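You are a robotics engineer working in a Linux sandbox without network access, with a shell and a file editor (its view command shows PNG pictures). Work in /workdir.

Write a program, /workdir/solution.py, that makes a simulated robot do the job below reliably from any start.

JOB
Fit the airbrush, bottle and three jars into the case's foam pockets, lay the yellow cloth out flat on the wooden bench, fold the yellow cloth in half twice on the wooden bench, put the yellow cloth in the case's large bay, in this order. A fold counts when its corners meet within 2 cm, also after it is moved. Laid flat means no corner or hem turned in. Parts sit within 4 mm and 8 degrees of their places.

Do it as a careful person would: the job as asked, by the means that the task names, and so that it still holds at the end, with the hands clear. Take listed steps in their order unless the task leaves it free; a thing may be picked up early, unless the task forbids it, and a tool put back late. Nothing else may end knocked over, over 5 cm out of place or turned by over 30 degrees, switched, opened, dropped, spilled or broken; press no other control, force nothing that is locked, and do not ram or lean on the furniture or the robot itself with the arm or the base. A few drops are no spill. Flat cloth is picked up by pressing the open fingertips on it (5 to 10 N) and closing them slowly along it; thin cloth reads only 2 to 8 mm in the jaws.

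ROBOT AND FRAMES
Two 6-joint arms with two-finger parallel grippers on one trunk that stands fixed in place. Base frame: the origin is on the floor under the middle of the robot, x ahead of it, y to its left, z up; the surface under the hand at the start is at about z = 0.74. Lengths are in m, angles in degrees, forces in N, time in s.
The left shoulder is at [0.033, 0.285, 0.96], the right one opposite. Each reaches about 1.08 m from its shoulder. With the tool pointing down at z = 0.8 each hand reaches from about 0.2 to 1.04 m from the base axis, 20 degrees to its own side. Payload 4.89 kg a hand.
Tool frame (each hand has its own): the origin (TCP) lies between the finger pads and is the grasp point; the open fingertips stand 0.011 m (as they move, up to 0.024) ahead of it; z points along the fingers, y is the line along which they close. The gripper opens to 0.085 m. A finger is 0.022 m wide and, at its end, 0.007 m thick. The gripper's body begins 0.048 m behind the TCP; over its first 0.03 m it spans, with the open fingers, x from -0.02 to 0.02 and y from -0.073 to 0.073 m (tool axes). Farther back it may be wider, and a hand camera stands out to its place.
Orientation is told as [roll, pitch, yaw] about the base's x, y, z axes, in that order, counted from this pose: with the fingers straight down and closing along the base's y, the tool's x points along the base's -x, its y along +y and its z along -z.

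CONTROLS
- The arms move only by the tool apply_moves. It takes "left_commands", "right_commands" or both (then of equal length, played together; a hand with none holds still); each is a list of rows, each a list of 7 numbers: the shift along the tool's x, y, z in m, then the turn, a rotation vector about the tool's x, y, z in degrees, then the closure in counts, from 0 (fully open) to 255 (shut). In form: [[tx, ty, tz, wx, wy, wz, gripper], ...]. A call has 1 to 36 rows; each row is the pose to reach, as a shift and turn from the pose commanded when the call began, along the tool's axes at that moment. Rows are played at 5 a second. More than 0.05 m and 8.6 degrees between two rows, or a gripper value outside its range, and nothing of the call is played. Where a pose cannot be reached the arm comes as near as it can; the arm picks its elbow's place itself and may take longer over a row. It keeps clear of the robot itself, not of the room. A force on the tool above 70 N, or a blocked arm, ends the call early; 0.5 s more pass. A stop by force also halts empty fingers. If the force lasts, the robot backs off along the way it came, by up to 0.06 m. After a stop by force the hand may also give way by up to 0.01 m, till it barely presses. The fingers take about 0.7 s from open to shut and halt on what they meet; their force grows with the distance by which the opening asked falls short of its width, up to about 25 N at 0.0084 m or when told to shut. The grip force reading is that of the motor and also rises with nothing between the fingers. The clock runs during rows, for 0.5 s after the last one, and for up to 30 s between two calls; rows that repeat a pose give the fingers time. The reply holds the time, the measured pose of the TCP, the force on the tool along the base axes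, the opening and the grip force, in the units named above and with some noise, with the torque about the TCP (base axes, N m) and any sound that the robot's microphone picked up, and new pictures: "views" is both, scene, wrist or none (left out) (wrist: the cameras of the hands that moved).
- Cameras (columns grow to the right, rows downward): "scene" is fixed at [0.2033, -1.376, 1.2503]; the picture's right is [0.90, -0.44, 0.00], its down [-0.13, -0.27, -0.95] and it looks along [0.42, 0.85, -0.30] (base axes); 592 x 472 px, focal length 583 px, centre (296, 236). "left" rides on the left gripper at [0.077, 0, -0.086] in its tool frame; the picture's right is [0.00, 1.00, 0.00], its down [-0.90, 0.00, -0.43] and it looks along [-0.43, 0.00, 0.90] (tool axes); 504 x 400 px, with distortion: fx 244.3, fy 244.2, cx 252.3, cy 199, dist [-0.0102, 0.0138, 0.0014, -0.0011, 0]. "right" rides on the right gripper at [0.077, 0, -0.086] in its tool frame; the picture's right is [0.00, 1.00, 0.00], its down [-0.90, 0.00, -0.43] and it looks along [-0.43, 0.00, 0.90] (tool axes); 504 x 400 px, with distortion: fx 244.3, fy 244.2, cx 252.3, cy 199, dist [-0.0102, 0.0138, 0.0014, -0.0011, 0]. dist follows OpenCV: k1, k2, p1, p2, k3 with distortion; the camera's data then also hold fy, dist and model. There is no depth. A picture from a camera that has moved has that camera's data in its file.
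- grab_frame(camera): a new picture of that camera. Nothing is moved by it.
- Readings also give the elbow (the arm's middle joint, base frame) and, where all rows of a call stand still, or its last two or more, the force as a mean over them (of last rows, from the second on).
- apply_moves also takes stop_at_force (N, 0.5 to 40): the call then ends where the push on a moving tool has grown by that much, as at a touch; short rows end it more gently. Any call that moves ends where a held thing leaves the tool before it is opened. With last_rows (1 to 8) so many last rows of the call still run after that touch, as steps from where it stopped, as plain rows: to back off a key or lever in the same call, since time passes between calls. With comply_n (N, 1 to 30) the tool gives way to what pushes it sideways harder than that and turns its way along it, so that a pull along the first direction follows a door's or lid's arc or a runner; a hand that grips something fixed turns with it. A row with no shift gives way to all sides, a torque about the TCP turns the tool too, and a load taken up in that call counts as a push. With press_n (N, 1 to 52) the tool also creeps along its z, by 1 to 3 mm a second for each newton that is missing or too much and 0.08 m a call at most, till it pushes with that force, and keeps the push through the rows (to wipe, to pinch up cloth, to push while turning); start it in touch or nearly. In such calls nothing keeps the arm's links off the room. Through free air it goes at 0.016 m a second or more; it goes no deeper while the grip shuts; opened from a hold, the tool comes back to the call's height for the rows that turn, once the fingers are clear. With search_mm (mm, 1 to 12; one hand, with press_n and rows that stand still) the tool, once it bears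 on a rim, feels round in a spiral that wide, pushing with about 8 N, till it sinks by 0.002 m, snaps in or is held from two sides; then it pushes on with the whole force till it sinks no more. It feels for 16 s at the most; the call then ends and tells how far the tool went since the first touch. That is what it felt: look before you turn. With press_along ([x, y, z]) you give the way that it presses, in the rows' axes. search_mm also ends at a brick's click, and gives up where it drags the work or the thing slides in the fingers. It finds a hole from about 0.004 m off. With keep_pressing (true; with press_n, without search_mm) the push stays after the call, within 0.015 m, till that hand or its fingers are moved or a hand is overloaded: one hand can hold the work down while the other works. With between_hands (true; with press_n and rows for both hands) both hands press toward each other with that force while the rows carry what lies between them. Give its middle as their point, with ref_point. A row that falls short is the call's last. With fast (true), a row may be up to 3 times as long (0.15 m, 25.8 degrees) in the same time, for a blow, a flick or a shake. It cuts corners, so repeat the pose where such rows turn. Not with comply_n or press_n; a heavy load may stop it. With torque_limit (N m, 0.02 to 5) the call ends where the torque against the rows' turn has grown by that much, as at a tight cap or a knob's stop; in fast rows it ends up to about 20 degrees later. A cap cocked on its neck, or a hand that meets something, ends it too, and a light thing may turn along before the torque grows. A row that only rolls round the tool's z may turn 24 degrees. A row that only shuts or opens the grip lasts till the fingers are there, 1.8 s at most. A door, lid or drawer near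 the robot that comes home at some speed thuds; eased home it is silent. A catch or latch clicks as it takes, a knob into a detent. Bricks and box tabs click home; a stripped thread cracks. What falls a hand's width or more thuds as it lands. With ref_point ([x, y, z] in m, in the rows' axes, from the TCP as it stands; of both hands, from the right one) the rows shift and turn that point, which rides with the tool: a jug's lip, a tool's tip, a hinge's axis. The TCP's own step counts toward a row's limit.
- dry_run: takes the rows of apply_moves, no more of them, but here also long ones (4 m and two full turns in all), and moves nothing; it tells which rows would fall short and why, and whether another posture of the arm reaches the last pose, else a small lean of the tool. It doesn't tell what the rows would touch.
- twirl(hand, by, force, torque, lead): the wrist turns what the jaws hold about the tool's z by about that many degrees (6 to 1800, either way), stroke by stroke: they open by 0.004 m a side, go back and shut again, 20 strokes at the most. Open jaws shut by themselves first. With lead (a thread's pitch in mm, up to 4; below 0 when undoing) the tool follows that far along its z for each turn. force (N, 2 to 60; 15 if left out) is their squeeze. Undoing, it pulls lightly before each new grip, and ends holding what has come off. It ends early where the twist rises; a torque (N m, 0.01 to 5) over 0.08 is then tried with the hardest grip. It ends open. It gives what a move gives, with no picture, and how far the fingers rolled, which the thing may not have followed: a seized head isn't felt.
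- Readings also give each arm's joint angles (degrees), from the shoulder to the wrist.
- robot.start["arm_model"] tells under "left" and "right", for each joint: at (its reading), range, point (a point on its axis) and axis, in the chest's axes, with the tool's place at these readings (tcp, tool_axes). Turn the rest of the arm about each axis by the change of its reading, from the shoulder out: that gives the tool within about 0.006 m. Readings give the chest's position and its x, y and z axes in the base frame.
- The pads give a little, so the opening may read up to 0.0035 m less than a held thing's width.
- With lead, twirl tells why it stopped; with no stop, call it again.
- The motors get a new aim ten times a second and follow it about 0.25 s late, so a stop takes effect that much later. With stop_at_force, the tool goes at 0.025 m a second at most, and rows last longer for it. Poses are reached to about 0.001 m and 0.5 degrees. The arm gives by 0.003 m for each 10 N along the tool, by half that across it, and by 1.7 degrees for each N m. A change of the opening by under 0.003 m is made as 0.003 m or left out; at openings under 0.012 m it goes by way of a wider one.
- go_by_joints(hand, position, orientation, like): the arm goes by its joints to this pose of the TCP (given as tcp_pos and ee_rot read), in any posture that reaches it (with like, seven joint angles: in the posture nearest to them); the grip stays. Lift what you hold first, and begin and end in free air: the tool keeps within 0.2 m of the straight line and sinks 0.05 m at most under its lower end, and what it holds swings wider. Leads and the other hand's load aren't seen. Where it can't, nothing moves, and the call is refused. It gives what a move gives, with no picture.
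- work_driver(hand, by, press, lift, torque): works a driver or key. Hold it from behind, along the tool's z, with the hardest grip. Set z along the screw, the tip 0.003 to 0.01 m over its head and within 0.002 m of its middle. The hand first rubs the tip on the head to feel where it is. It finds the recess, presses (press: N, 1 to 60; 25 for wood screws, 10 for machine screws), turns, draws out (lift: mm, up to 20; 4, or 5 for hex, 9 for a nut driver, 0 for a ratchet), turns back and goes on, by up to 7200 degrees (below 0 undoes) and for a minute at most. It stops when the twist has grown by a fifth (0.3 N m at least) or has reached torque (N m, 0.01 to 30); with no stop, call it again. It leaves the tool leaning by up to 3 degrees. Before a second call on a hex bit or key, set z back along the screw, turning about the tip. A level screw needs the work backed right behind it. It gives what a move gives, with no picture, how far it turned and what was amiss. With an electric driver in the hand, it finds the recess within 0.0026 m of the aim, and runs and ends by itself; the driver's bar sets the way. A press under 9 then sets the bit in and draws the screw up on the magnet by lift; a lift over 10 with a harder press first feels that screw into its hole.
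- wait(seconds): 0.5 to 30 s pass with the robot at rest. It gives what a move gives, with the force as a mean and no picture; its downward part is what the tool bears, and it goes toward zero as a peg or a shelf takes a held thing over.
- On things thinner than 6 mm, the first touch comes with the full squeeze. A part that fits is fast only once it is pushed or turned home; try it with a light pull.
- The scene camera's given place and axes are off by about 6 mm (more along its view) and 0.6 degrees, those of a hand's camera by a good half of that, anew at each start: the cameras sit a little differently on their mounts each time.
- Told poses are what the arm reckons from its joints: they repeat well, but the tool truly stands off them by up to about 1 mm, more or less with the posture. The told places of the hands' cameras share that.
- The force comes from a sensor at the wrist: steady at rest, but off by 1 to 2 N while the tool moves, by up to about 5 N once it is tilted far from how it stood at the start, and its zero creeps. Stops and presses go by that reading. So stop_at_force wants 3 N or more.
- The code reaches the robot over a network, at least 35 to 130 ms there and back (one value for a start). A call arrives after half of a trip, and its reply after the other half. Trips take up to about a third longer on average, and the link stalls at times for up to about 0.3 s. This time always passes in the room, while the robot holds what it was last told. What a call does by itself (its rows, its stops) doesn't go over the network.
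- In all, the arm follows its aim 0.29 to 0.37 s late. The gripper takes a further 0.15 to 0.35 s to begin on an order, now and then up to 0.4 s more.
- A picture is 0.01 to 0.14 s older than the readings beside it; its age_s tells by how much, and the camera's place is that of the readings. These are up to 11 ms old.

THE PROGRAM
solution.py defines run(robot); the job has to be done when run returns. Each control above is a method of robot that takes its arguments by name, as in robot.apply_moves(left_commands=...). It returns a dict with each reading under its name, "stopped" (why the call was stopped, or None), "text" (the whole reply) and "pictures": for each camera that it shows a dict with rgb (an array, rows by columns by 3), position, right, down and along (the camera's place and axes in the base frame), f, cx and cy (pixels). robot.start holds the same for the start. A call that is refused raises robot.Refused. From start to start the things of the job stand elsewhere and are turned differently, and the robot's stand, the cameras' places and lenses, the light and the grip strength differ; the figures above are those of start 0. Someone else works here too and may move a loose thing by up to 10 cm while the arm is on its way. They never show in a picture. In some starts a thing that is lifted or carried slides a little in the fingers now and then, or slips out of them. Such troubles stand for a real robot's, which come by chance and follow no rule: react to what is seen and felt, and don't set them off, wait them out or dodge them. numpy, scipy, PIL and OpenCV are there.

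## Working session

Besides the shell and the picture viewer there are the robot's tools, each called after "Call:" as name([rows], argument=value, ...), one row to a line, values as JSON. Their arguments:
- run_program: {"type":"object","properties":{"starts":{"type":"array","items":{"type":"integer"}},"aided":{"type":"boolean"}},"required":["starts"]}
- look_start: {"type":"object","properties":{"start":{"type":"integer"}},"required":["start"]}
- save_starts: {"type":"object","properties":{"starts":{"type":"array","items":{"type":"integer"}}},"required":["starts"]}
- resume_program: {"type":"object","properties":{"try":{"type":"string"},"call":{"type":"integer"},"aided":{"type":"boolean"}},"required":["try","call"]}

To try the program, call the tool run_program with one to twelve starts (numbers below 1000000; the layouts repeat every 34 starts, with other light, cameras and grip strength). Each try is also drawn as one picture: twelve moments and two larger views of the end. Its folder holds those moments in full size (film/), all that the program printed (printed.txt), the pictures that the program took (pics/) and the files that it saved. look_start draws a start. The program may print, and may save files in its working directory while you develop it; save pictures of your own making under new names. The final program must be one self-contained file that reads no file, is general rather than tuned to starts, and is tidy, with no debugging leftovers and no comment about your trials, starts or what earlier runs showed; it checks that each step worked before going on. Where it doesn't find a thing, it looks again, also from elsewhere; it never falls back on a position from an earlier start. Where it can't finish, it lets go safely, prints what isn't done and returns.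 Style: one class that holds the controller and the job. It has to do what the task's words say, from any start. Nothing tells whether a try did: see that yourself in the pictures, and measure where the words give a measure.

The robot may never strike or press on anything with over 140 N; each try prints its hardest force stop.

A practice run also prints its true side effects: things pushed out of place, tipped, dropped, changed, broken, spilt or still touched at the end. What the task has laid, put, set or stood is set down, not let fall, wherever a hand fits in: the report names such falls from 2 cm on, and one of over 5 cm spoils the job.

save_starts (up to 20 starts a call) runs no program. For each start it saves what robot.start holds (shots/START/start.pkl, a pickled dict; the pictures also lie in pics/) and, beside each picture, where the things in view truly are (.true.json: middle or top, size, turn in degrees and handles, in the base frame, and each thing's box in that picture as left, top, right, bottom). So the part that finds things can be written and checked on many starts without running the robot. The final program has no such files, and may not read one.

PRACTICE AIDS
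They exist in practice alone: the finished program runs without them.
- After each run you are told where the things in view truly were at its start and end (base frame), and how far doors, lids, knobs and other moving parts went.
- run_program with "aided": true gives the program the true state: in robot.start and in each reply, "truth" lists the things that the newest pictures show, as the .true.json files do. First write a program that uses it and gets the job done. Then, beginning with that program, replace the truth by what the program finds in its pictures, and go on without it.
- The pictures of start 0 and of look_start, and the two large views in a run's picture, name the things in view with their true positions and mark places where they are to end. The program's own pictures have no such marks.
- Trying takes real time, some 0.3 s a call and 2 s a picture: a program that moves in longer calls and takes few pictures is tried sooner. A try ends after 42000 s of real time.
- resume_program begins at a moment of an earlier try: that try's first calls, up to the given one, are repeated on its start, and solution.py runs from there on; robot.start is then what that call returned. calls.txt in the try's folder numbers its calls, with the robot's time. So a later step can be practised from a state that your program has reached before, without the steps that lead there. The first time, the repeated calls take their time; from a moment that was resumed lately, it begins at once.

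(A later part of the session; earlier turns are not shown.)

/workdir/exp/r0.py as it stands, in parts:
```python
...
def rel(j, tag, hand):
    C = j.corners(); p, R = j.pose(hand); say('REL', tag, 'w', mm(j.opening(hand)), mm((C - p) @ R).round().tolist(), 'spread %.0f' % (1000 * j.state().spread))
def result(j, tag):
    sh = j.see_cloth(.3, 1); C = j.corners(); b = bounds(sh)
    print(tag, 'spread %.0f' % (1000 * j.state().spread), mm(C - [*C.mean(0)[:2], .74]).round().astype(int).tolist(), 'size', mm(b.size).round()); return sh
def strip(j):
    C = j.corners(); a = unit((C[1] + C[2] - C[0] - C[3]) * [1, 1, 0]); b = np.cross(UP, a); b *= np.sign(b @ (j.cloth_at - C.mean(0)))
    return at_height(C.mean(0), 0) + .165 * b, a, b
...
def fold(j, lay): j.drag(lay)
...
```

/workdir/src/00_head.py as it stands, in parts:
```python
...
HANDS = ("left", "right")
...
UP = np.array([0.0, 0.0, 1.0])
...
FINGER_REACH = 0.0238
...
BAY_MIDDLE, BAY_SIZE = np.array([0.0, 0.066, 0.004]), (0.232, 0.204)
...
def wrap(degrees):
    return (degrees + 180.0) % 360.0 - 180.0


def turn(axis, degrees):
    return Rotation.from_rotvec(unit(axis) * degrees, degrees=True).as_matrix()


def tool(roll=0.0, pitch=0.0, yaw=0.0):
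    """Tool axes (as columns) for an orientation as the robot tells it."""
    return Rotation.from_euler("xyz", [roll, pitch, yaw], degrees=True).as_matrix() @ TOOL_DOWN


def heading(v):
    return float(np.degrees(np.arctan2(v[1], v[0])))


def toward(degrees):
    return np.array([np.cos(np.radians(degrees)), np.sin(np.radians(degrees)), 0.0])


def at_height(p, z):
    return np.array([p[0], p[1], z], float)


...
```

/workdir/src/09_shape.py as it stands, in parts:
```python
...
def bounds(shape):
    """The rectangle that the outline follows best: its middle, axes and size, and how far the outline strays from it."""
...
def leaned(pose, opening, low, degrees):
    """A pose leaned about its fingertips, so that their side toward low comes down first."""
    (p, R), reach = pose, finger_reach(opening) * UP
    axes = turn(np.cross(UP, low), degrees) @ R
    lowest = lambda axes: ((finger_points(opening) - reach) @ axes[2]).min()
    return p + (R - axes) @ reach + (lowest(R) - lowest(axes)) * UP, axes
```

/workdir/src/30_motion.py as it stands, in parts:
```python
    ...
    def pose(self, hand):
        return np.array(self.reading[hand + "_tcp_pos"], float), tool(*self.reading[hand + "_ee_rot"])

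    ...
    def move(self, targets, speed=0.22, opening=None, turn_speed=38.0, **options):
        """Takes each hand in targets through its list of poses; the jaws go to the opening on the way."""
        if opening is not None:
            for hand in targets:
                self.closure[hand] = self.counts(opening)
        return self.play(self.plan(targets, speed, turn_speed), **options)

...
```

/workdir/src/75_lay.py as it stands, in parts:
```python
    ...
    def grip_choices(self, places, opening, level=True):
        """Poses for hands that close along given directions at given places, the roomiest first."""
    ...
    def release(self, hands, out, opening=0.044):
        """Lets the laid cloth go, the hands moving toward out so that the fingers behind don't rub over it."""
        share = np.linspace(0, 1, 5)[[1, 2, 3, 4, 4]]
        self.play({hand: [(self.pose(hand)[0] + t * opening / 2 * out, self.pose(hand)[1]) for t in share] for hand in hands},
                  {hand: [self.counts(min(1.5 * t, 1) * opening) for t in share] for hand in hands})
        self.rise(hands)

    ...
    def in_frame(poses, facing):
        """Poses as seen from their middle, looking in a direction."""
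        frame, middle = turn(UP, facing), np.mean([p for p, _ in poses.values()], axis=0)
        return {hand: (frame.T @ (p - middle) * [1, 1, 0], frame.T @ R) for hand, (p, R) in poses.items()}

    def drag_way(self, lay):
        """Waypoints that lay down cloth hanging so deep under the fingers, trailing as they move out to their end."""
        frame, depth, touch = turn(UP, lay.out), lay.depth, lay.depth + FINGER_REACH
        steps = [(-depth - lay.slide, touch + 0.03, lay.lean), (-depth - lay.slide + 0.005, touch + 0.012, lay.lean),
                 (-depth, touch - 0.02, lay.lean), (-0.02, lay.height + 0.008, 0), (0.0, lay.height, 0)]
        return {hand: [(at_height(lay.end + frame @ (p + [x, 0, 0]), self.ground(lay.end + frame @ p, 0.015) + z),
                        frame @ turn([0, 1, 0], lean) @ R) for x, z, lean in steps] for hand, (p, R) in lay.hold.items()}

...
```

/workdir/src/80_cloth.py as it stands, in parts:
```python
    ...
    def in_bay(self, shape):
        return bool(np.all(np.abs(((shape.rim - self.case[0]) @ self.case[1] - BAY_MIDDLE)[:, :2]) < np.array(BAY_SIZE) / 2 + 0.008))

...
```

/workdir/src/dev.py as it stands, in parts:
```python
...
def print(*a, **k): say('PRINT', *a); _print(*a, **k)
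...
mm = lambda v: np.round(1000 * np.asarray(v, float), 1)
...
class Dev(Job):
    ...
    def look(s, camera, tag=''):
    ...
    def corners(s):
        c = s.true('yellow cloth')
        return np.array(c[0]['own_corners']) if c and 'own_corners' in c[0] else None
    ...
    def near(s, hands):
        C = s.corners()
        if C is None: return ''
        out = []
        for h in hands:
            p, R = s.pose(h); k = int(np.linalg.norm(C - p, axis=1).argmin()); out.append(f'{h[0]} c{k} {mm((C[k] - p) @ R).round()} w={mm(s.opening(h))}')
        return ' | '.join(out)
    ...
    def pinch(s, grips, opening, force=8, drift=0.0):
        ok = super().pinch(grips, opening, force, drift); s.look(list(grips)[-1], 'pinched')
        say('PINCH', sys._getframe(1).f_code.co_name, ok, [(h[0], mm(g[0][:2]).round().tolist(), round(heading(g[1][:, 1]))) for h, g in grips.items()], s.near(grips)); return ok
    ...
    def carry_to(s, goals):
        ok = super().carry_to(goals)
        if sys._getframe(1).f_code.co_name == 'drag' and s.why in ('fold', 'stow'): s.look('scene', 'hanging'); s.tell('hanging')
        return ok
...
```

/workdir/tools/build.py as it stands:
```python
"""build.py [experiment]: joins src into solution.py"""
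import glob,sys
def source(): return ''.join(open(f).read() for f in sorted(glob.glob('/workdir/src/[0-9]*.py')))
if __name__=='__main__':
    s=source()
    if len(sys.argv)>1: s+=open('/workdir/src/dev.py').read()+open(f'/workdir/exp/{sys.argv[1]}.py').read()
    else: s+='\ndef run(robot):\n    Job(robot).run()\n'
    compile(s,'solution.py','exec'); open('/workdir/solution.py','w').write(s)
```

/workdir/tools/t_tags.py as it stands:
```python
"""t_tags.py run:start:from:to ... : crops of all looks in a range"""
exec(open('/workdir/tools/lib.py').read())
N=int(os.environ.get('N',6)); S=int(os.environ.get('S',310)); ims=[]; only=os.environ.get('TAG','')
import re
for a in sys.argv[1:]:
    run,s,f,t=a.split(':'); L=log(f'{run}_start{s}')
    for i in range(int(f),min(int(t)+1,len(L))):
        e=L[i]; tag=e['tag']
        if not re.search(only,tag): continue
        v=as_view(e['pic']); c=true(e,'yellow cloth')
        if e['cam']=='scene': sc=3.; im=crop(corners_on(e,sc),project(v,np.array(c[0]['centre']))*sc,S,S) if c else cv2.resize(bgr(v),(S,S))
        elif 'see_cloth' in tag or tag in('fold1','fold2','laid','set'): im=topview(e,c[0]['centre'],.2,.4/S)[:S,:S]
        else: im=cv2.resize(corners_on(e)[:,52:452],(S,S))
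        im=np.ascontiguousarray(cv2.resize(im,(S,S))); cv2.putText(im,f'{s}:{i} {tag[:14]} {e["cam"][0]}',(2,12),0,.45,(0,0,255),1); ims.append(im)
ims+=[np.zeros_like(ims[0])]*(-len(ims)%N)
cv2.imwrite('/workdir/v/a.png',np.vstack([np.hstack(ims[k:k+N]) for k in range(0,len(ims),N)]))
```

```bash
cd /workdir; grep -vE "^  look" runs/018_start46/dev.txt | cut -c1-230; rm -f v/a.png; N=4 S=400 python3 tools/t_tags.py 018:46:0:9
```

```text
PRINT classic(j)
TRUE start open 0.52 sides [336.   5. 337.  10.] diag [335. 338.] z [9. 3. 1. 1.]
   [1 902/7] l [0.5333, -0.0055, 0.8887] [2.0, 0.3, -90.5] w=0.0439 F=[-0.9, -0.1, 0.8] | r [0.5348, -0.1418, 0.8903] [-1.7, -0.1, 90.4] w=0.0444 F=[0.2, 0.5, 1.2] move hurry lee 0.040 
   [2 904/11] l [0.5354, -0.0059, 0.7882] [2.4, -0.2, -89.9] w=0.0439 F=[-0.5, -0.4, 1.0] | r [0.5346, -0.1416, 0.787] [-2.2, 0.0, 89.8] w=0.0444 F=[-0.5, -0.3, 0.7] move come lee 0.040 
   [3 906/20] l [0.535, -0.0055, 0.7691] [2.0, 0.2, -89.9] w=0.0439 F=[-0.9, 0.2, 1.2] | r [0.5346, -0.1411, 0.7695] [-2.2, 0.0, 89.8] w=0.0444 F=[0.0, 0.1, 0.4] move touch_down lee 0.040 
   [4 908/33] l [0.5348, -0.0053, 0.764] [2.0, 0.2, -89.9] w=0.0439 F=[-1.2, 0.6, 1.7] T=[-0.09, -0.2, 0.01] | r [0.5351, -0.1411, 0.7628] [-2.5, 0.0, 89.8] w=0.0449 F=[-1.0, -0.1, 6.3] T=[-0.07, -0.15, -0.01] press touch_down lee
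   [5 912/74] l [0.5562, -0.0056, 0.7663] [2.1, -0.2, -89.8] w=0.0077 F=[-1.3, -0.7, 5.2] T=[-0.02, -0.21, -0.01] | r [0.5559, -0.1414, 0.7662] [-2.2, 0.1, 89.8] w=0.0072 F=[-2.0, 0.6, 5.8] T=[-0.04, -0.12, 0.0] rub pinch lee 0.03
   [6 914/92] l [0.5566, -0.0053, 0.7892] [2.0, -0.1, -89.8] w=0.0077 F=[-0.4, -0.1, 0.8] | r [0.5567, -0.1409, 0.7893] [-2.1, 0.1, 89.8] w=0.0065 F=[-0.5, 0.1, 0.4] move shift lee 0.040 
PINCH classic True [('l', [535.0, -6.0], 0), ('r', [534.0, -142.0], 180)] l c3 [-145.   -4.   26.] w=7.7 | r c0 [17.  3. 19.] w=6.5
PRINT w [np.float64(7.7), np.float64(6.5)]
REL pinched w 6.5 [[17.0, 3.0, 19.0], [17.0, -292.0, 57.0], [14.0, -291.0, 59.0], [9.0, 4.0, 26.0]] spread 297
   [13 922/187] l [0.8145, -0.0071, 0.7722] [2.0, -0.1, -89.8] w=0.0077 F=[-1.5, -0.2, 1.4] | r [0.8141, -0.1415, 0.773] [-2.0, 0.1, 89.8] w=0.0067 F=[-0.8, 0.1, 1.7] move classic lee 0.040 
TRUE dragged open 0.26 sides [40.  4. 41. 10.] diag [41. 42.] z [14.  3.  1.  9.]
   [20 928/273] l [0.8442, -0.0069, 0.7718] [2.0, -0.1, -89.9] w=0.06 F=[-0.8, 0.2, 1.0] | r [0.8444, -0.1419, 0.7723] [-1.9, 0.1, 89.8] w=0.0595 F=[-0.5, -0.3, 0.1] release classic lee 0.038 
   [21 930/278] l [0.8451, -0.0081, 0.8898] [2.0, -0.1, -89.9] w=0.06 F=[-0.9, -0.1, 1.4] | r [0.8439, -0.142, 0.8899] [-2.0, 0.1, 89.8] w=0.0595 F=[0.0, 0.3, 0.1] move rise lee 0.039 
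   [22 933/283] l [0.4214, 0.4209, 1.0222] [-0.2, 0.0, -45.0] w=0.06 F=[-0.6, -0.3, 1.2] | r [0.7687, -0.0814, 1.04] [-0.1, 0.2, 89.8] w=0.0852 F=[-0.2, -0.2, -0.4] move hurry lee 0.028 
SHAPE 6 area 0.26 sure 1.00 size [170.3 168. ] ex 2.1 lack 3.0 blunt [4.1 2.7 4.4 4.2] tips [(90, 5), (90, 5), (93, 6), (90, 4)]
TRUE seen open 0.27 sides [16.  4. 22. 12.] diag [18. 22.] z [18.  3.  1. 20.]
PRINT fold2 spread 22 [[0, -4, 18], [4, -3, 3], [2, 0, 1], [-6, 7, 20]] size [170. 168.]
PRINT real 287
TIME 287 {'apply_moves': 185, 'wait': 83, 'grab_frame': 18} cpu 5 pictures 7
MEM 138
```

View /workdir/v/a.png

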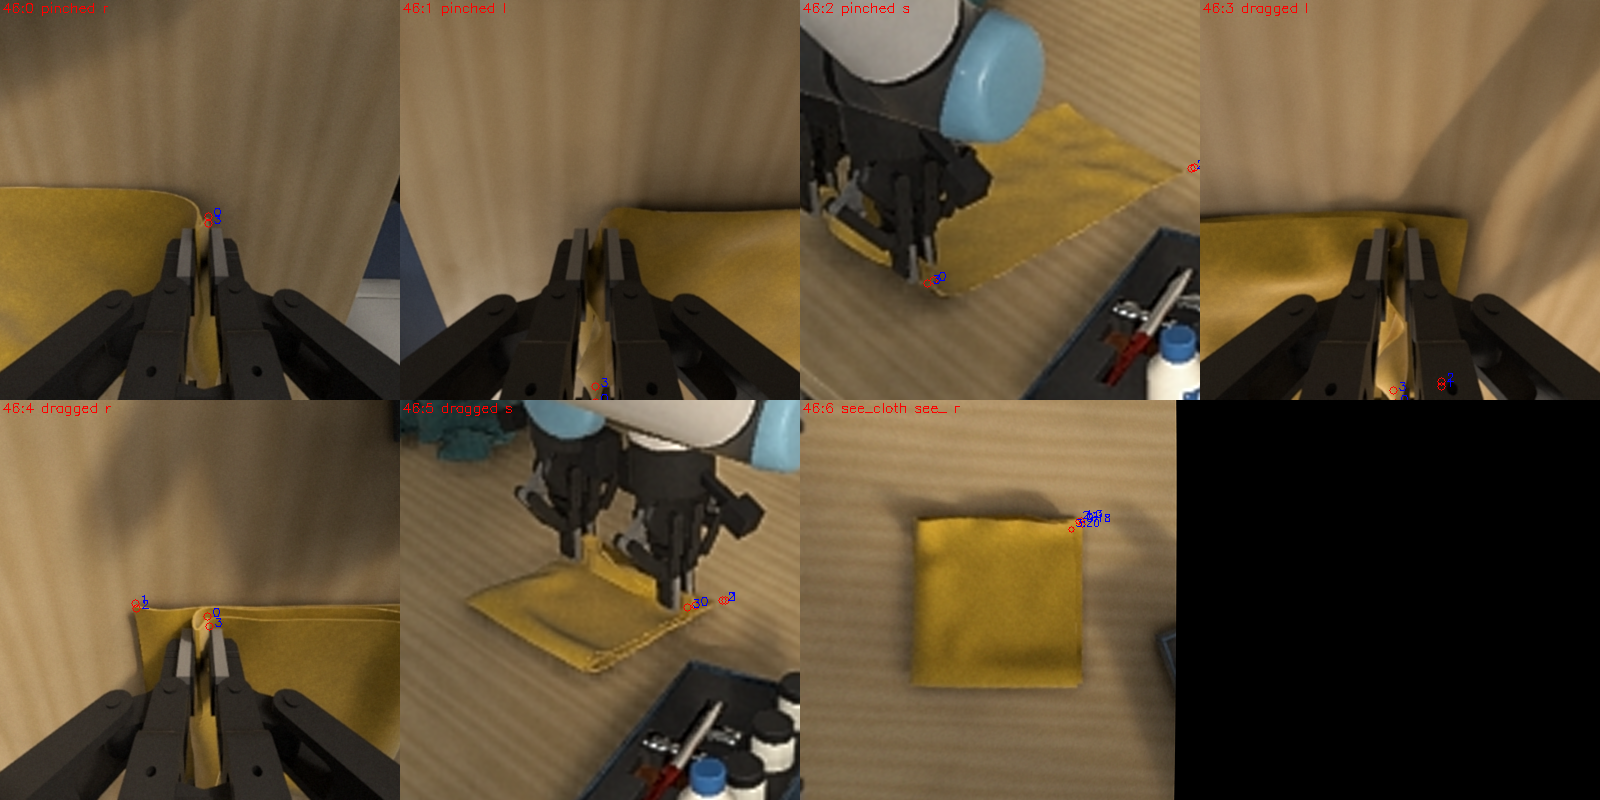

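```bash
cd /workdir
tail -3 runs/018_start46/calls.txt; ls runs
```

```text
466 933.0 s apply_moves
467 934.1 s wait
468 934.3 s grab_frame
003_start0
004_start12
004_start16
005_start10
005_start12
005_start14
005_start16
005_start18
005_start20
005_start39
005_start5
006_start1
006_start12
006_start14
006_start16
006_start18
006_start20
006_start5
006_start8
007_start12
007_start16
007_start39
007_start46
007_start5
007_start50
008_start114
008_start12
008_start148
008_start38
008_start46
008_start6
008_start80
009_start0
009_start1
009_start10
009_start11
009_start2
009_start3
009_start4
009_start5
009_start6
009_start7
009_start8
009_start9
010_start0
010_start1
010_start2
010_start3
010_start5
010_start7
011_start0
011_start1
011_start13
011_start17
011_start2
011_start8
013_start1
013_start10
013_start11
013_start12
013_start14
013_start15
013_start3
013_start4
013_start5
013_start6
013_start7
013_start9
014_start15
014_start16
014_start18
014_start19
014_start20
014_start21
014_start22
014_start23
014_start40
014_start42
014_start46
014_start47
015_start20
016_start20
017_start46
018_start46
```

```bash
cd /workdir; cat > exp/r1.py <<'E'
exec(open('/workdir/exp/r0.py').read())
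def classic(j, d=.036, gap=.008, lean=2, force=6, end=-1, rows=8, arc=.6, ins=(.014, .15), then=None):
    S, a, b = strip(j); a = a * np.sign(a[0]) * -end; opening = d + gap; j.pinch_rows = rows
    E = S - .167 * a + (d - opening / 2) * a
    g = j.grip_choices({'left': (E - ins[0] * b, a), 'right': (E - ins[1] * b, a)}, opening)[0]
    g = {h: leaned(p, opening, -a, lean) for h, p in g.items()}
    j.pinch(g, opening, force, opening / 2 * a); print('w', mm([j.opening(h) for h in HANDS])); rel(j, 'pinched', 'right')
    C = j.corners(); near = C[np.argsort(C @ a)[:2]]
    if near[:, 2].min() < .749: print('missed', mm(near[:, 2] - .74)); return
    r = .167 - d; P = {h: j.pose(h) for h in HANDS}
    way = lambda h, t: (at_height(P[h][0] + (r - r * np.cos(t)) * a - .001 * a * t / np.pi, .74 + FINGER_REACH + .009 + arc * r * np.sin(t)), P[h][1])
    j.move({h: [way(h, t) for t in np.radians([30, 60, 90, 120, 150, 180])] for h in HANDS}, speed=.13)
    j.release(HANDS, a, .06); j.cloth_at = S + .08 * (a - b); sh = result(j, 'fold2')
    if then: stow(j, sh, a, b, **then)
def stow(j, sh, a, b, side='spine', d=.05, gap=.012, lean=3.5, force=10, flip=True, along=0, wide=.044):
    box = bounds(sh); way = {'spine': -a, 'hem': a, 'open': -b}[side]; k = int(np.argmax(np.abs(way @ box.axes))); way = box.axes[:, k] * np.sign(way @ box.axes[:, k])
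    opening, depth = d + gap, box.size[k] - d; hand = 'right'; j.pinch_rows = 10
    place = box.middle + (box.size[k] / 2 - d + opening / 2) * way - along * b
    bay = j.case[0] + j.case[1] @ BAY_MIDDLE; facing = heading(-way if flip else way)
    holds = [{hand: leaned(g[hand], opening, way, lean)} for g in j.grip_choices({hand: (place, way)}, opening)]
    lays = [Record(grips=g, hold=j.in_frame({hand: (g[hand][0], tool(yaw=heading(-g[hand][1][:, 0])))}, facing), out=out, swing=wrap(out - facing), depth=depth, slide=.035,
                   end=bay + (box.size[k] / 2 - d) * toward(out) - along * turn(UP, out - facing) @ b, height=.037, lean=0) for g in holds for out in heading(j.case[1][:, 0]) + np.array([0, 180])]
    lay = next(filter(j.can_lay, sorted(lays, key=lambda lay: abs(lay.swing))))
    p, R = lay.grips[hand]; j.pinch(lay.grips, opening, force, -opening / 2 * way); print('w', mm(j.opening(hand))); rel(j, 'scooped', hand)
    start = j.drag_way(lay)[hand][0]; height = .84 + depth + FINGER_REACH + .02
    j.move({hand: [(at_height(p - .7 * depth * way, .74 + depth + FINGER_REACH), R), (at_height(p - .7 * depth * way, height), R)]}, speed=.12); j.look('scene', 'lifted'); rel(j, 'lifted', hand)
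    j.carry_to({hand: (at_height(start[0], height), start[1])}); j.why = 'stow'; fold(j, lay)
    j.release([hand], toward(lay.out), wide); j.cloth_at = at_height(bay, .74); sh = result(j, 'stowed'); print('in bay', j.in_bay(sh))
E
cat > exp/queue.txt <<'E'
classic(j, ins=(.008, .125), force=10, then=dict(side='spine', flip=True))
classic(j, d=.052, lean=2, force=10, then=dict(side='hem', d=.04, gap=.01, flip=True))
E
python3 tools/build.py r1
```

```text
(no output)
```

Call:
resume_program(try="014_start46", call=444, aided=true)

```text
start 46: the program ran to its end; ended at 967 s after 37 calls; force stops 0; side effects: none; picture: runs/019_start46/film.png
truly, at the start (base frame, m): airbrush case middle [0.681, -0.431, 0.755], turned -158.0 degrees; airbrush middle [0.538, 0.312, 0.755], turned -79.0 degrees; mixing jar middle [0.636, 0.482, 0.756], turned -173.0 degrees; mixing jar middle [0.573, 0.471, 0.756], turned -171.0 degrees; mixing jar middle [0.735, 0.217, 0.763], turned 26.0 degrees; cleaner bottle middle [0.702, 0.351, 0.79], turned -102.0 degrees; yellow cloth middle [0.691, 0.009, 0.765], its own corners [[0.661, -0.017, 0.744], [0.746, -0.104, 0.741], [0.694, 0.101, 0.775], [0.652, 0.119, 0.741]], 21% lying open; wooden bench top [0.845, -0.005, 0.74], turned -90.0 degrees; case's large bay top [0.705, -0.492, 0.744], turned -158.0 degrees; airbrush board middle [0.603, 0.325, 0.744], turned -79.0 degrees
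truly, at the end (base frame, m): airbrush case middle [0.684, -0.435, 0.755], turned -160.0 degrees; airbrush middle [0.645, -0.312, 0.759], turned -160.0 degrees; mixing jar middle [0.638, -0.381, 0.775], turned 38.0 degrees; mixing jar middle [0.692, -0.362, 0.775], turned -8.0 degrees; mixing jar middle [0.744, -0.344, 0.775], turned -164.0 degrees; cleaner bottle middle [0.581, -0.399, 0.794], turned 69.0 degrees; yellow cloth middle [0.702, -0.501, 0.754], its own corners [[0.657, -0.596, 0.745], [0.651, -0.589, 0.746], [0.627, -0.607, 0.745], [0.676, -0.593, 0.745]], 25% lying open; wooden bench top [0.845, -0.005, 0.74], turned -90.0 degrees; case's large bay top [0.706, -0.497, 0.744], turned -160.0 degrees; airbrush board middle [0.603, 0.325, 0.744], turned -79.0 degrees; hut roof middle [0.768, -0.745, 0.772], turned -90.0 degrees; end wall middle [0.84, -0.745, 0.776], turned -90.0 degrees; door wall middle [0.892, -0.745, 0.776], turned -90.0 degrees; hut parts board middle [0.87, -0.745, 0.75], turned -90.0 degrees; end wall middle [0.944, -0.745, 0.776], turned -90.0 degrees
classic(j, ins=(.008, .125), force=10, then=dict(side='spine', flip=True))
w [4.3 6.7]
fold2 spread 18 [[5, -2, 7], [0, -2, 3], [0, 2, 1], [-6, 2, 18]] size [171. 169.]
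w 3.6
stowed spread 51 [[4, 0, 5], [-2, 7, 6], [-26, -11, 5], [23, 3, 5]] size [176. 162.]
in bay True
real 310
```

Call:
resume_program(try="014_start46", call=444, aided=true)

```text
start 46: the program ran to its end; ended at 966 s after 37 calls; force stops 0; side effects: none; picture: runs/020_start46/film.png
truly, at the start (base frame, m): airbrush case middle [0.681, -0.431, 0.755], turned -158.0 degrees; airbrush middle [0.538, 0.312, 0.755], turned -79.0 degrees; mixing jar middle [0.636, 0.482, 0.756], turned -173.0 degrees; mixing jar middle [0.573, 0.471, 0.756], turned -171.0 degrees; mixing jar middle [0.735, 0.217, 0.763], turned 26.0 degrees; cleaner bottle middle [0.702, 0.351, 0.79], turned -102.0 degrees; yellow cloth middle [0.691, 0.009, 0.765], its own corners [[0.661, -0.017, 0.744], [0.746, -0.104, 0.741], [0.694, 0.101, 0.775], [0.652, 0.119, 0.741]], 21% lying open; wooden bench top [0.845, -0.005, 0.74], turned -90.0 degrees; case's large bay top [0.705, -0.492, 0.744], turned -158.0 degrees; airbrush board middle [0.603, 0.325, 0.744], turned -79.0 degrees
truly, at the end (base frame, m): airbrush case middle [0.684, -0.435, 0.755], turned -160.0 degrees; airbrush middle [0.645, -0.312, 0.759], turned -160.0 degrees; mixing jar middle [0.638, -0.381, 0.775], turned 38.0 degrees; mixing jar middle [0.692, -0.362, 0.775], turned -8.0 degrees; mixing jar middle [0.744, -0.344, 0.775], turned -164.0 degrees; cleaner bottle middle [0.581, -0.399, 0.794], turned 69.0 degrees; yellow cloth middle [0.768, -0.465, 0.754], its own corners [[0.67, -0.597, 0.747], [0.929, -0.424, 0.742], [0.928, -0.42, 0.741], [0.67, -0.604, 0.745]], 41% lying open; wooden bench top [0.845, -0.005, 0.74], turned -90.0 degrees; case's large bay top [0.706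, -0.497, 0.744], turned -160.0 degrees; airbrush board middle [0.603, 0.325, 0.744], turned -79.0 degrees; hut roof middle [0.768, -0.745, 0.772], turned -90.0 degrees; end wall middle [0.84, -0.745, 0.776], turned -90.0 degrees; door wall middle [0.892, -0.745, 0.776], turned -90.0 degrees; hut parts board middle [0.87, -0.745, 0.75], turned -90.0 degrees; end wall middle [0.944, -0.745, 0.776], turned -90.0 degrees
classic(j, d=.052, lean=2, force=10, then=dict(side='hem', d=.04, gap=.01, flip=True))
w [4.8 3.6]
fold2 spread 21 [[11, -2, 16], [-2, -1, 2], [-1, 3, 1], [-7, -1, 21]] size [168. 174.]
w 2.9
stowed spread 317 [[-129, -86, 7], [130, 87, 2], [129, 91, 1], [-129, -93, 5]] size [290. 159.]
in bay False
real 346
```

```bash
cd /workdir; grep -hE "^(REL|TRUE|DRAG|Trace|\w+Error)" runs/019_start46/dev.txt runs/020_start46/dev.txt | cut -c1-200; rm -f v/a.png; N=7 S=280 python3 tools/t_tags.py 019:46:0:9 020:46:0:9
```

```text
TRUE start open 0.52 sides [336.   5. 337.  10.] diag [335. 338.] z [9. 3. 1. 1.]
REL pinched w 6.7 [[40.0, 11.0, 8.0], [39.0, -295.0, 53.0], [36.0, -295.0, 55.0], [33.0, 13.0, 18.0]] spread 310
TRUE seen open 0.26 sides [ 6.  4. 18. 16.] diag [ 9. 16.] z [ 7.  3.  1. 18.]
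REL scooped w 3.6 [[88.0, -113.0, 46.0], [86.0, -108.0, 50.0], [82.0, -108.0, 52.0], [83.0, -103.0, 35.0]] spread 18
REL lifted w 3.6 [[61.0, 24.0, 157.0], [58.0, 28.0, 159.0], [61.0, 43.0, 164.0], [78.0, 0.0, 134.0]] spread 55
DRAG fold ['right'] end [ 0.7397 -0.4856] out 20 swing 18 lean 0 gap 0.000
TRUE hanging open 0.09 sides [32. 20. 55. 20.] diag [45. 41.] z [27. 23. 14. 46.]
TRUE dragged open 0.21 sides [ 8. 29. 50. 19.] diag [31. 25.] z [5. 6. 5. 5.]
TRUE seen open 0.25 sides [ 9. 30. 51. 19.] diag [32. 25.] z [5. 6. 5. 5.]
TRUE start open 0.52 sides [336.   5. 337.  10.] diag [335. 338.] z [9. 3. 1. 1.]
REL pinched w 3.6 [[15.0, 2.0, 13.0], [19.0, -270.0, 56.0], [14.0, -271.0, 58.0], [9.0, 1.0, 24.0]] spread 276
TRUE seen open 0.27 sides [19.  4. 21. 19.] diag [20. 20.] z [16.  2.  1. 21.]
REL scooped w 2.9 [[73.0, -24.0, 7.0], [76.0, -25.0, 44.0], [72.0, -25.0, 45.0], [79.0, -11.0, 15.0]] spread 38
REL lifted w 2.9 [[67.0, -34.0, 11.0], [78.0, -106.0, 270.0], [74.0, -108.0, 271.0], [74.0, -25.0, 21.0]] spread 270
DRAG fold ['right'] end [ 0.6619 -0.5136] out -160 swing 20 lean 0 gap 0.000
TRUE hanging open 0.21 sides [190.   4. 198.  18.] diag [191. 197.] z [166.   2.   1. 163.]
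TRUE dragged open 0.38 sides [252.   5. 312.  60.] diag [253. 312.] z [24.  2.  1. 23.]
TRUE seen open 0.41 sides [312.   4. 317.   7.] diag [313. 315.] z [7. 2. 1. 5.]
```

View /workdir/v/a.png

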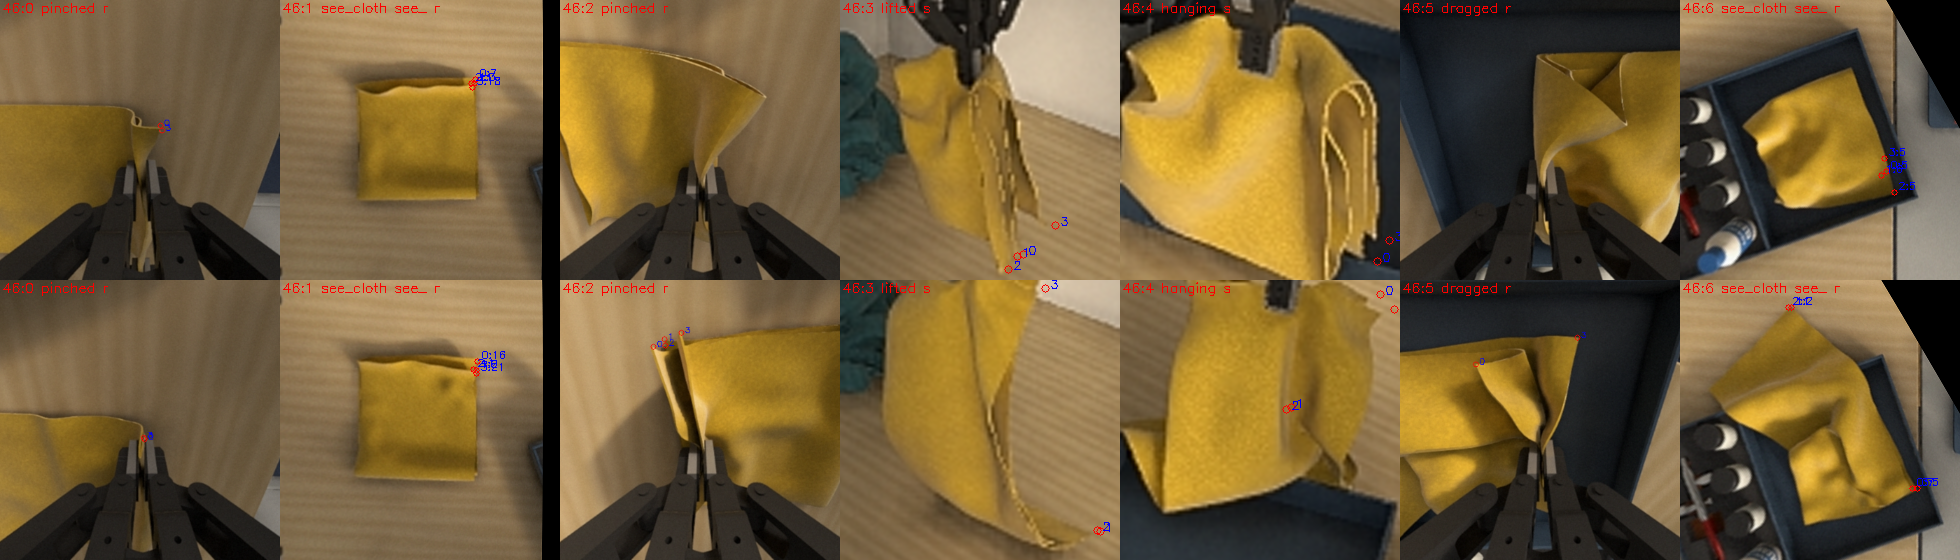

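```bash
cd /workdir; ls; ls src exp tools; wc -l src/*.py; cat exp/r0.py; cat exp/r1.py
```

```text
exp
pics
runs
shots
solution.py
src
start0
tools
v
exp:
c1.py
c2.py
c3.py
c4.py
c5.py
c6.py
c7.py
common.py
d1.py
p1.py
queue.txt
r0.py
r1.py

src:
00_head.py
05_camera.py
06_colour.py
07_edges.py
08_things.py
09_parts.py
09_shape.py
10_class.py
20_arm.py
30_motion.py
40_look.py
50_pack.py
60_space.py
70_air.py
75_lay.py
80_cloth.py
dev.py

tools:
build.py
dry.py
dry2.py
ed.py
fake.py
lib.py
mont.py
shapes.py
sheet.py
show.sh
story.sh
t_cal.py
t_case.py
t_close.py
t_fing.py
t_ik.py
t_insp.py
t_pinch.py
t_plan.py
t_seq.py
t_shape.py
t_space.py
t_survey.py
t_tags.py
t_wall.py
   140 src/00_head.py
    41 src/05_camera.py
   105 src/06_colour.py
    81 src/07_edges.py
   109 src/08_things.py
   222 src/09_parts.py
   146 src/09_shape.py
    28 src/10_class.py
    98 src/20_arm.py
   157 src/30_motion.py
   109 src/40_look.py
   321 src/50_pack.py
    61 src/60_space.py
   120 src/70_air.py
   152 src/75_lay.py
   238 src/80_cloth.py
   140 src/dev.py
  2268 total
def restore(j, run='014_start46'):
    f = open(f'/workdir/runs/{run}/log2.pkl', 'rb'); L = []
    try:
        while 1: L.append(pickle.load(f))
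    except EOFError: pass
    for e in L:
        if e['wood'] is not None: j.wood[e['cam']] = e['wood']; j.mount[e['cam']] = e['mount']
    j.bench = Record(near=.45, far=1.24, right=-.6, left=.59)
    j.case = np.array([.684, -.4355, .74]), turn(UP, -160.2)
    j.boxes = {'case': box_at(j.case[0], -160.2, CASE_SIZE, .74 + CASE_SIZE[2]), 'board': box_at((.603, .325), -79, BOARD_SIZE, .748),
               'shirt': box_at((.947, .382), 0, (.25, .28), .81, .08)}
    j.packed = set(range(5)); j.note_packed()
    j.cloth_at = at_height(j.true('yellow cloth')[0]['centre'], .74); j.why = 'fold'
def peek(j, point, course, hand='right', far=.2, pitch=-28, high=.13):
    R = tool(0, pitch, course); p = at_height(point, .74 + high) - far * toward(course) - R @ CAMERA_PLACE
    j.travel({hand: (p, R)}, brisk=True, opening=FULL_OPENING)
def rel(j, tag, hand):
    C = j.corners(); p, R = j.pose(hand); say('REL', tag, 'w', mm(j.opening(hand)), mm((C - p) @ R).round().tolist(), 'spread %.0f' % (1000 * j.state().spread))
def result(j, tag):
    sh = j.see_cloth(.3, 1); C = j.corners(); b = bounds(sh)
    print(tag, 'spread %.0f' % (1000 * j.state().spread), mm(C - [*C.mean(0)[:2], .74]).round().astype(int).tolist(), 'size', mm(b.size).round()); return sh
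def strip(j):
    C = j.corners(); a = unit((C[1] + C[2] - C[0] - C[3]) * [1, 1, 0]); b = np.cross(UP, a); b *= np.sign(b @ (j.cloth_at - C.mean(0)))
    return at_height(C.mean(0), 0) + .165 * b, a, b
def finish2(j, hand, a, depth, height=.034):
    grips = {hand: j.pose(hand)}
    lay = j.plan_lay([(grips, heading(a)), (grips, heading(-a))], oblong(depth, .165, .165), depth, slide=.06, height=height)
    j.go(hand, at_height(j.pose(hand)[0], .74 + depth + FINGER_REACH + .03), speed=.14)
    fold(j, lay); j.release([hand], toward(lay.out)); return toward(lay.out)
def fold(j, lay): j.drag(lay)
def experiment(j):
    q = open('/workdir/exp/queue.txt').read().strip().split('\n'); open('/workdir/exp/queue.txt', 'w').write('\n'.join(q[1:]))
    j.limit = 1500; restore(j); print(q[0]); j.tell('start'); eval(q[0], globals(), dict(j=j)); print('real', round(time.time() - j.t0))
exec(open('/workdir/exp/r0.py').read())
def classic(j, d=.036, gap=.008, lean=2, force=6, end=-1, rows=8, arc=.6, ins=(.014, .15), then=None):
    S, a, b = strip(j); a = a * np.sign(a[0]) * -end; opening = d + gap; j.pinch_rows = rows
    E = S - .167 * a + (d - opening / 2) * a
    g = j.grip_choices({'left': (E - ins[0] * b, a), 'right': (E - ins[1] * b, a)}, opening)[0]
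    g = {h: leaned(p, opening, -a, lean) for h, p in g.items()}
    j.pinch(g, opening, force, opening / 2 * a); print('w', mm([j.opening(h) for h in HANDS])); rel(j, 'pinched', 'right')
    C = j.corners(); near = C[np.argsort(C @ a)[:2]]
    if near[:, 2].min() < .749: print('missed', mm(near[:, 2] - .74)); return
    r = .167 - d; P = {h: j.pose(h) for h in HANDS}
    way = lambda h, t: (at_height(P[h][0] + (r - r * np.cos(t)) * a - .001 * a * t / np.pi, .74 + FINGER_REACH + .009 + arc * r * np.sin(t)), P[h][1])
    j.move({h: [way(h, t) for t in np.radians([30, 60, 90, 120, 150, 180])] for h in HANDS}, speed=.13)
    j.release(HANDS, a, .06); j.cloth_at = S + .08 * (a - b); sh = result(j, 'fold2')
    if then: stow(j, sh, a, b, **then)
def stow(j, sh, a, b, side='spine', d=.05, gap=.012, lean=3.5, force=10, flip=True, along=0, wide=.044):
    box = bounds(sh); way = {'spine': -a, 'hem': a, 'open': -b}[side]; k = int(np.argmax(np.abs(way @ box.axes))); way = box.axes[:, k] * np.sign(way @ box.axes[:, k])
    opening, depth = d + gap, box.size[k] - d; hand = 'right'; j.pinch_rows = 10
    place = box.middle + (box.size[k] / 2 - d + opening / 2) * way - along * b
    bay = j.case[0] + j.case[1] @ BAY_MIDDLE; facing = heading(-way if flip else way)
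    holds = [{hand: leaned(g[hand], opening, way, lean)} for g in j.grip_choices({hand: (place, way)}, opening)]
    lays = [Record(grips=g, hold=j.in_frame({hand: (g[hand][0], tool(yaw=heading(-g[hand][1][:, 0])))}, facing), out=out, swing=wrap(out - facing), depth=depth, slide=.035,
                   end=bay + (box.size[k] / 2 - d) * toward(out) - along * turn(UP, out - facing) @ b, height=.037, lean=0) for g in holds for out in heading(j.case[1][:, 0]) + np.array([0, 180])]
    lay = next(filter(j.can_lay, sorted(lays, key=lambda lay: abs(lay.swing))))
    p, R = lay.grips[hand]; j.pinch(lay.grips, opening, force, -opening / 2 * way); print('w', mm(j.opening(hand))); rel(j, 'scooped', hand)
    start = j.drag_way(lay)[hand][0]; height = .84 + depth + FINGER_REACH + .02
    j.move({hand: [(at_height(p - .7 * depth * way, .74 + depth + FINGER_REACH), R), (at_height(p - .7 * depth * way, height), R)]}, speed=.12); j.look('scene', 'lifted'); rel(j, 'lifted', hand)
    j.carry_to({hand: (at_height(start[0], height), start[1])}); j.why = 'stow'; fold(j, lay)
    j.release([hand], toward(lay.out), wide); j.cloth_at = at_height(bay, .74); sh = result(j, 'stowed'); print('in bay', j.in_bay(sh))
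```

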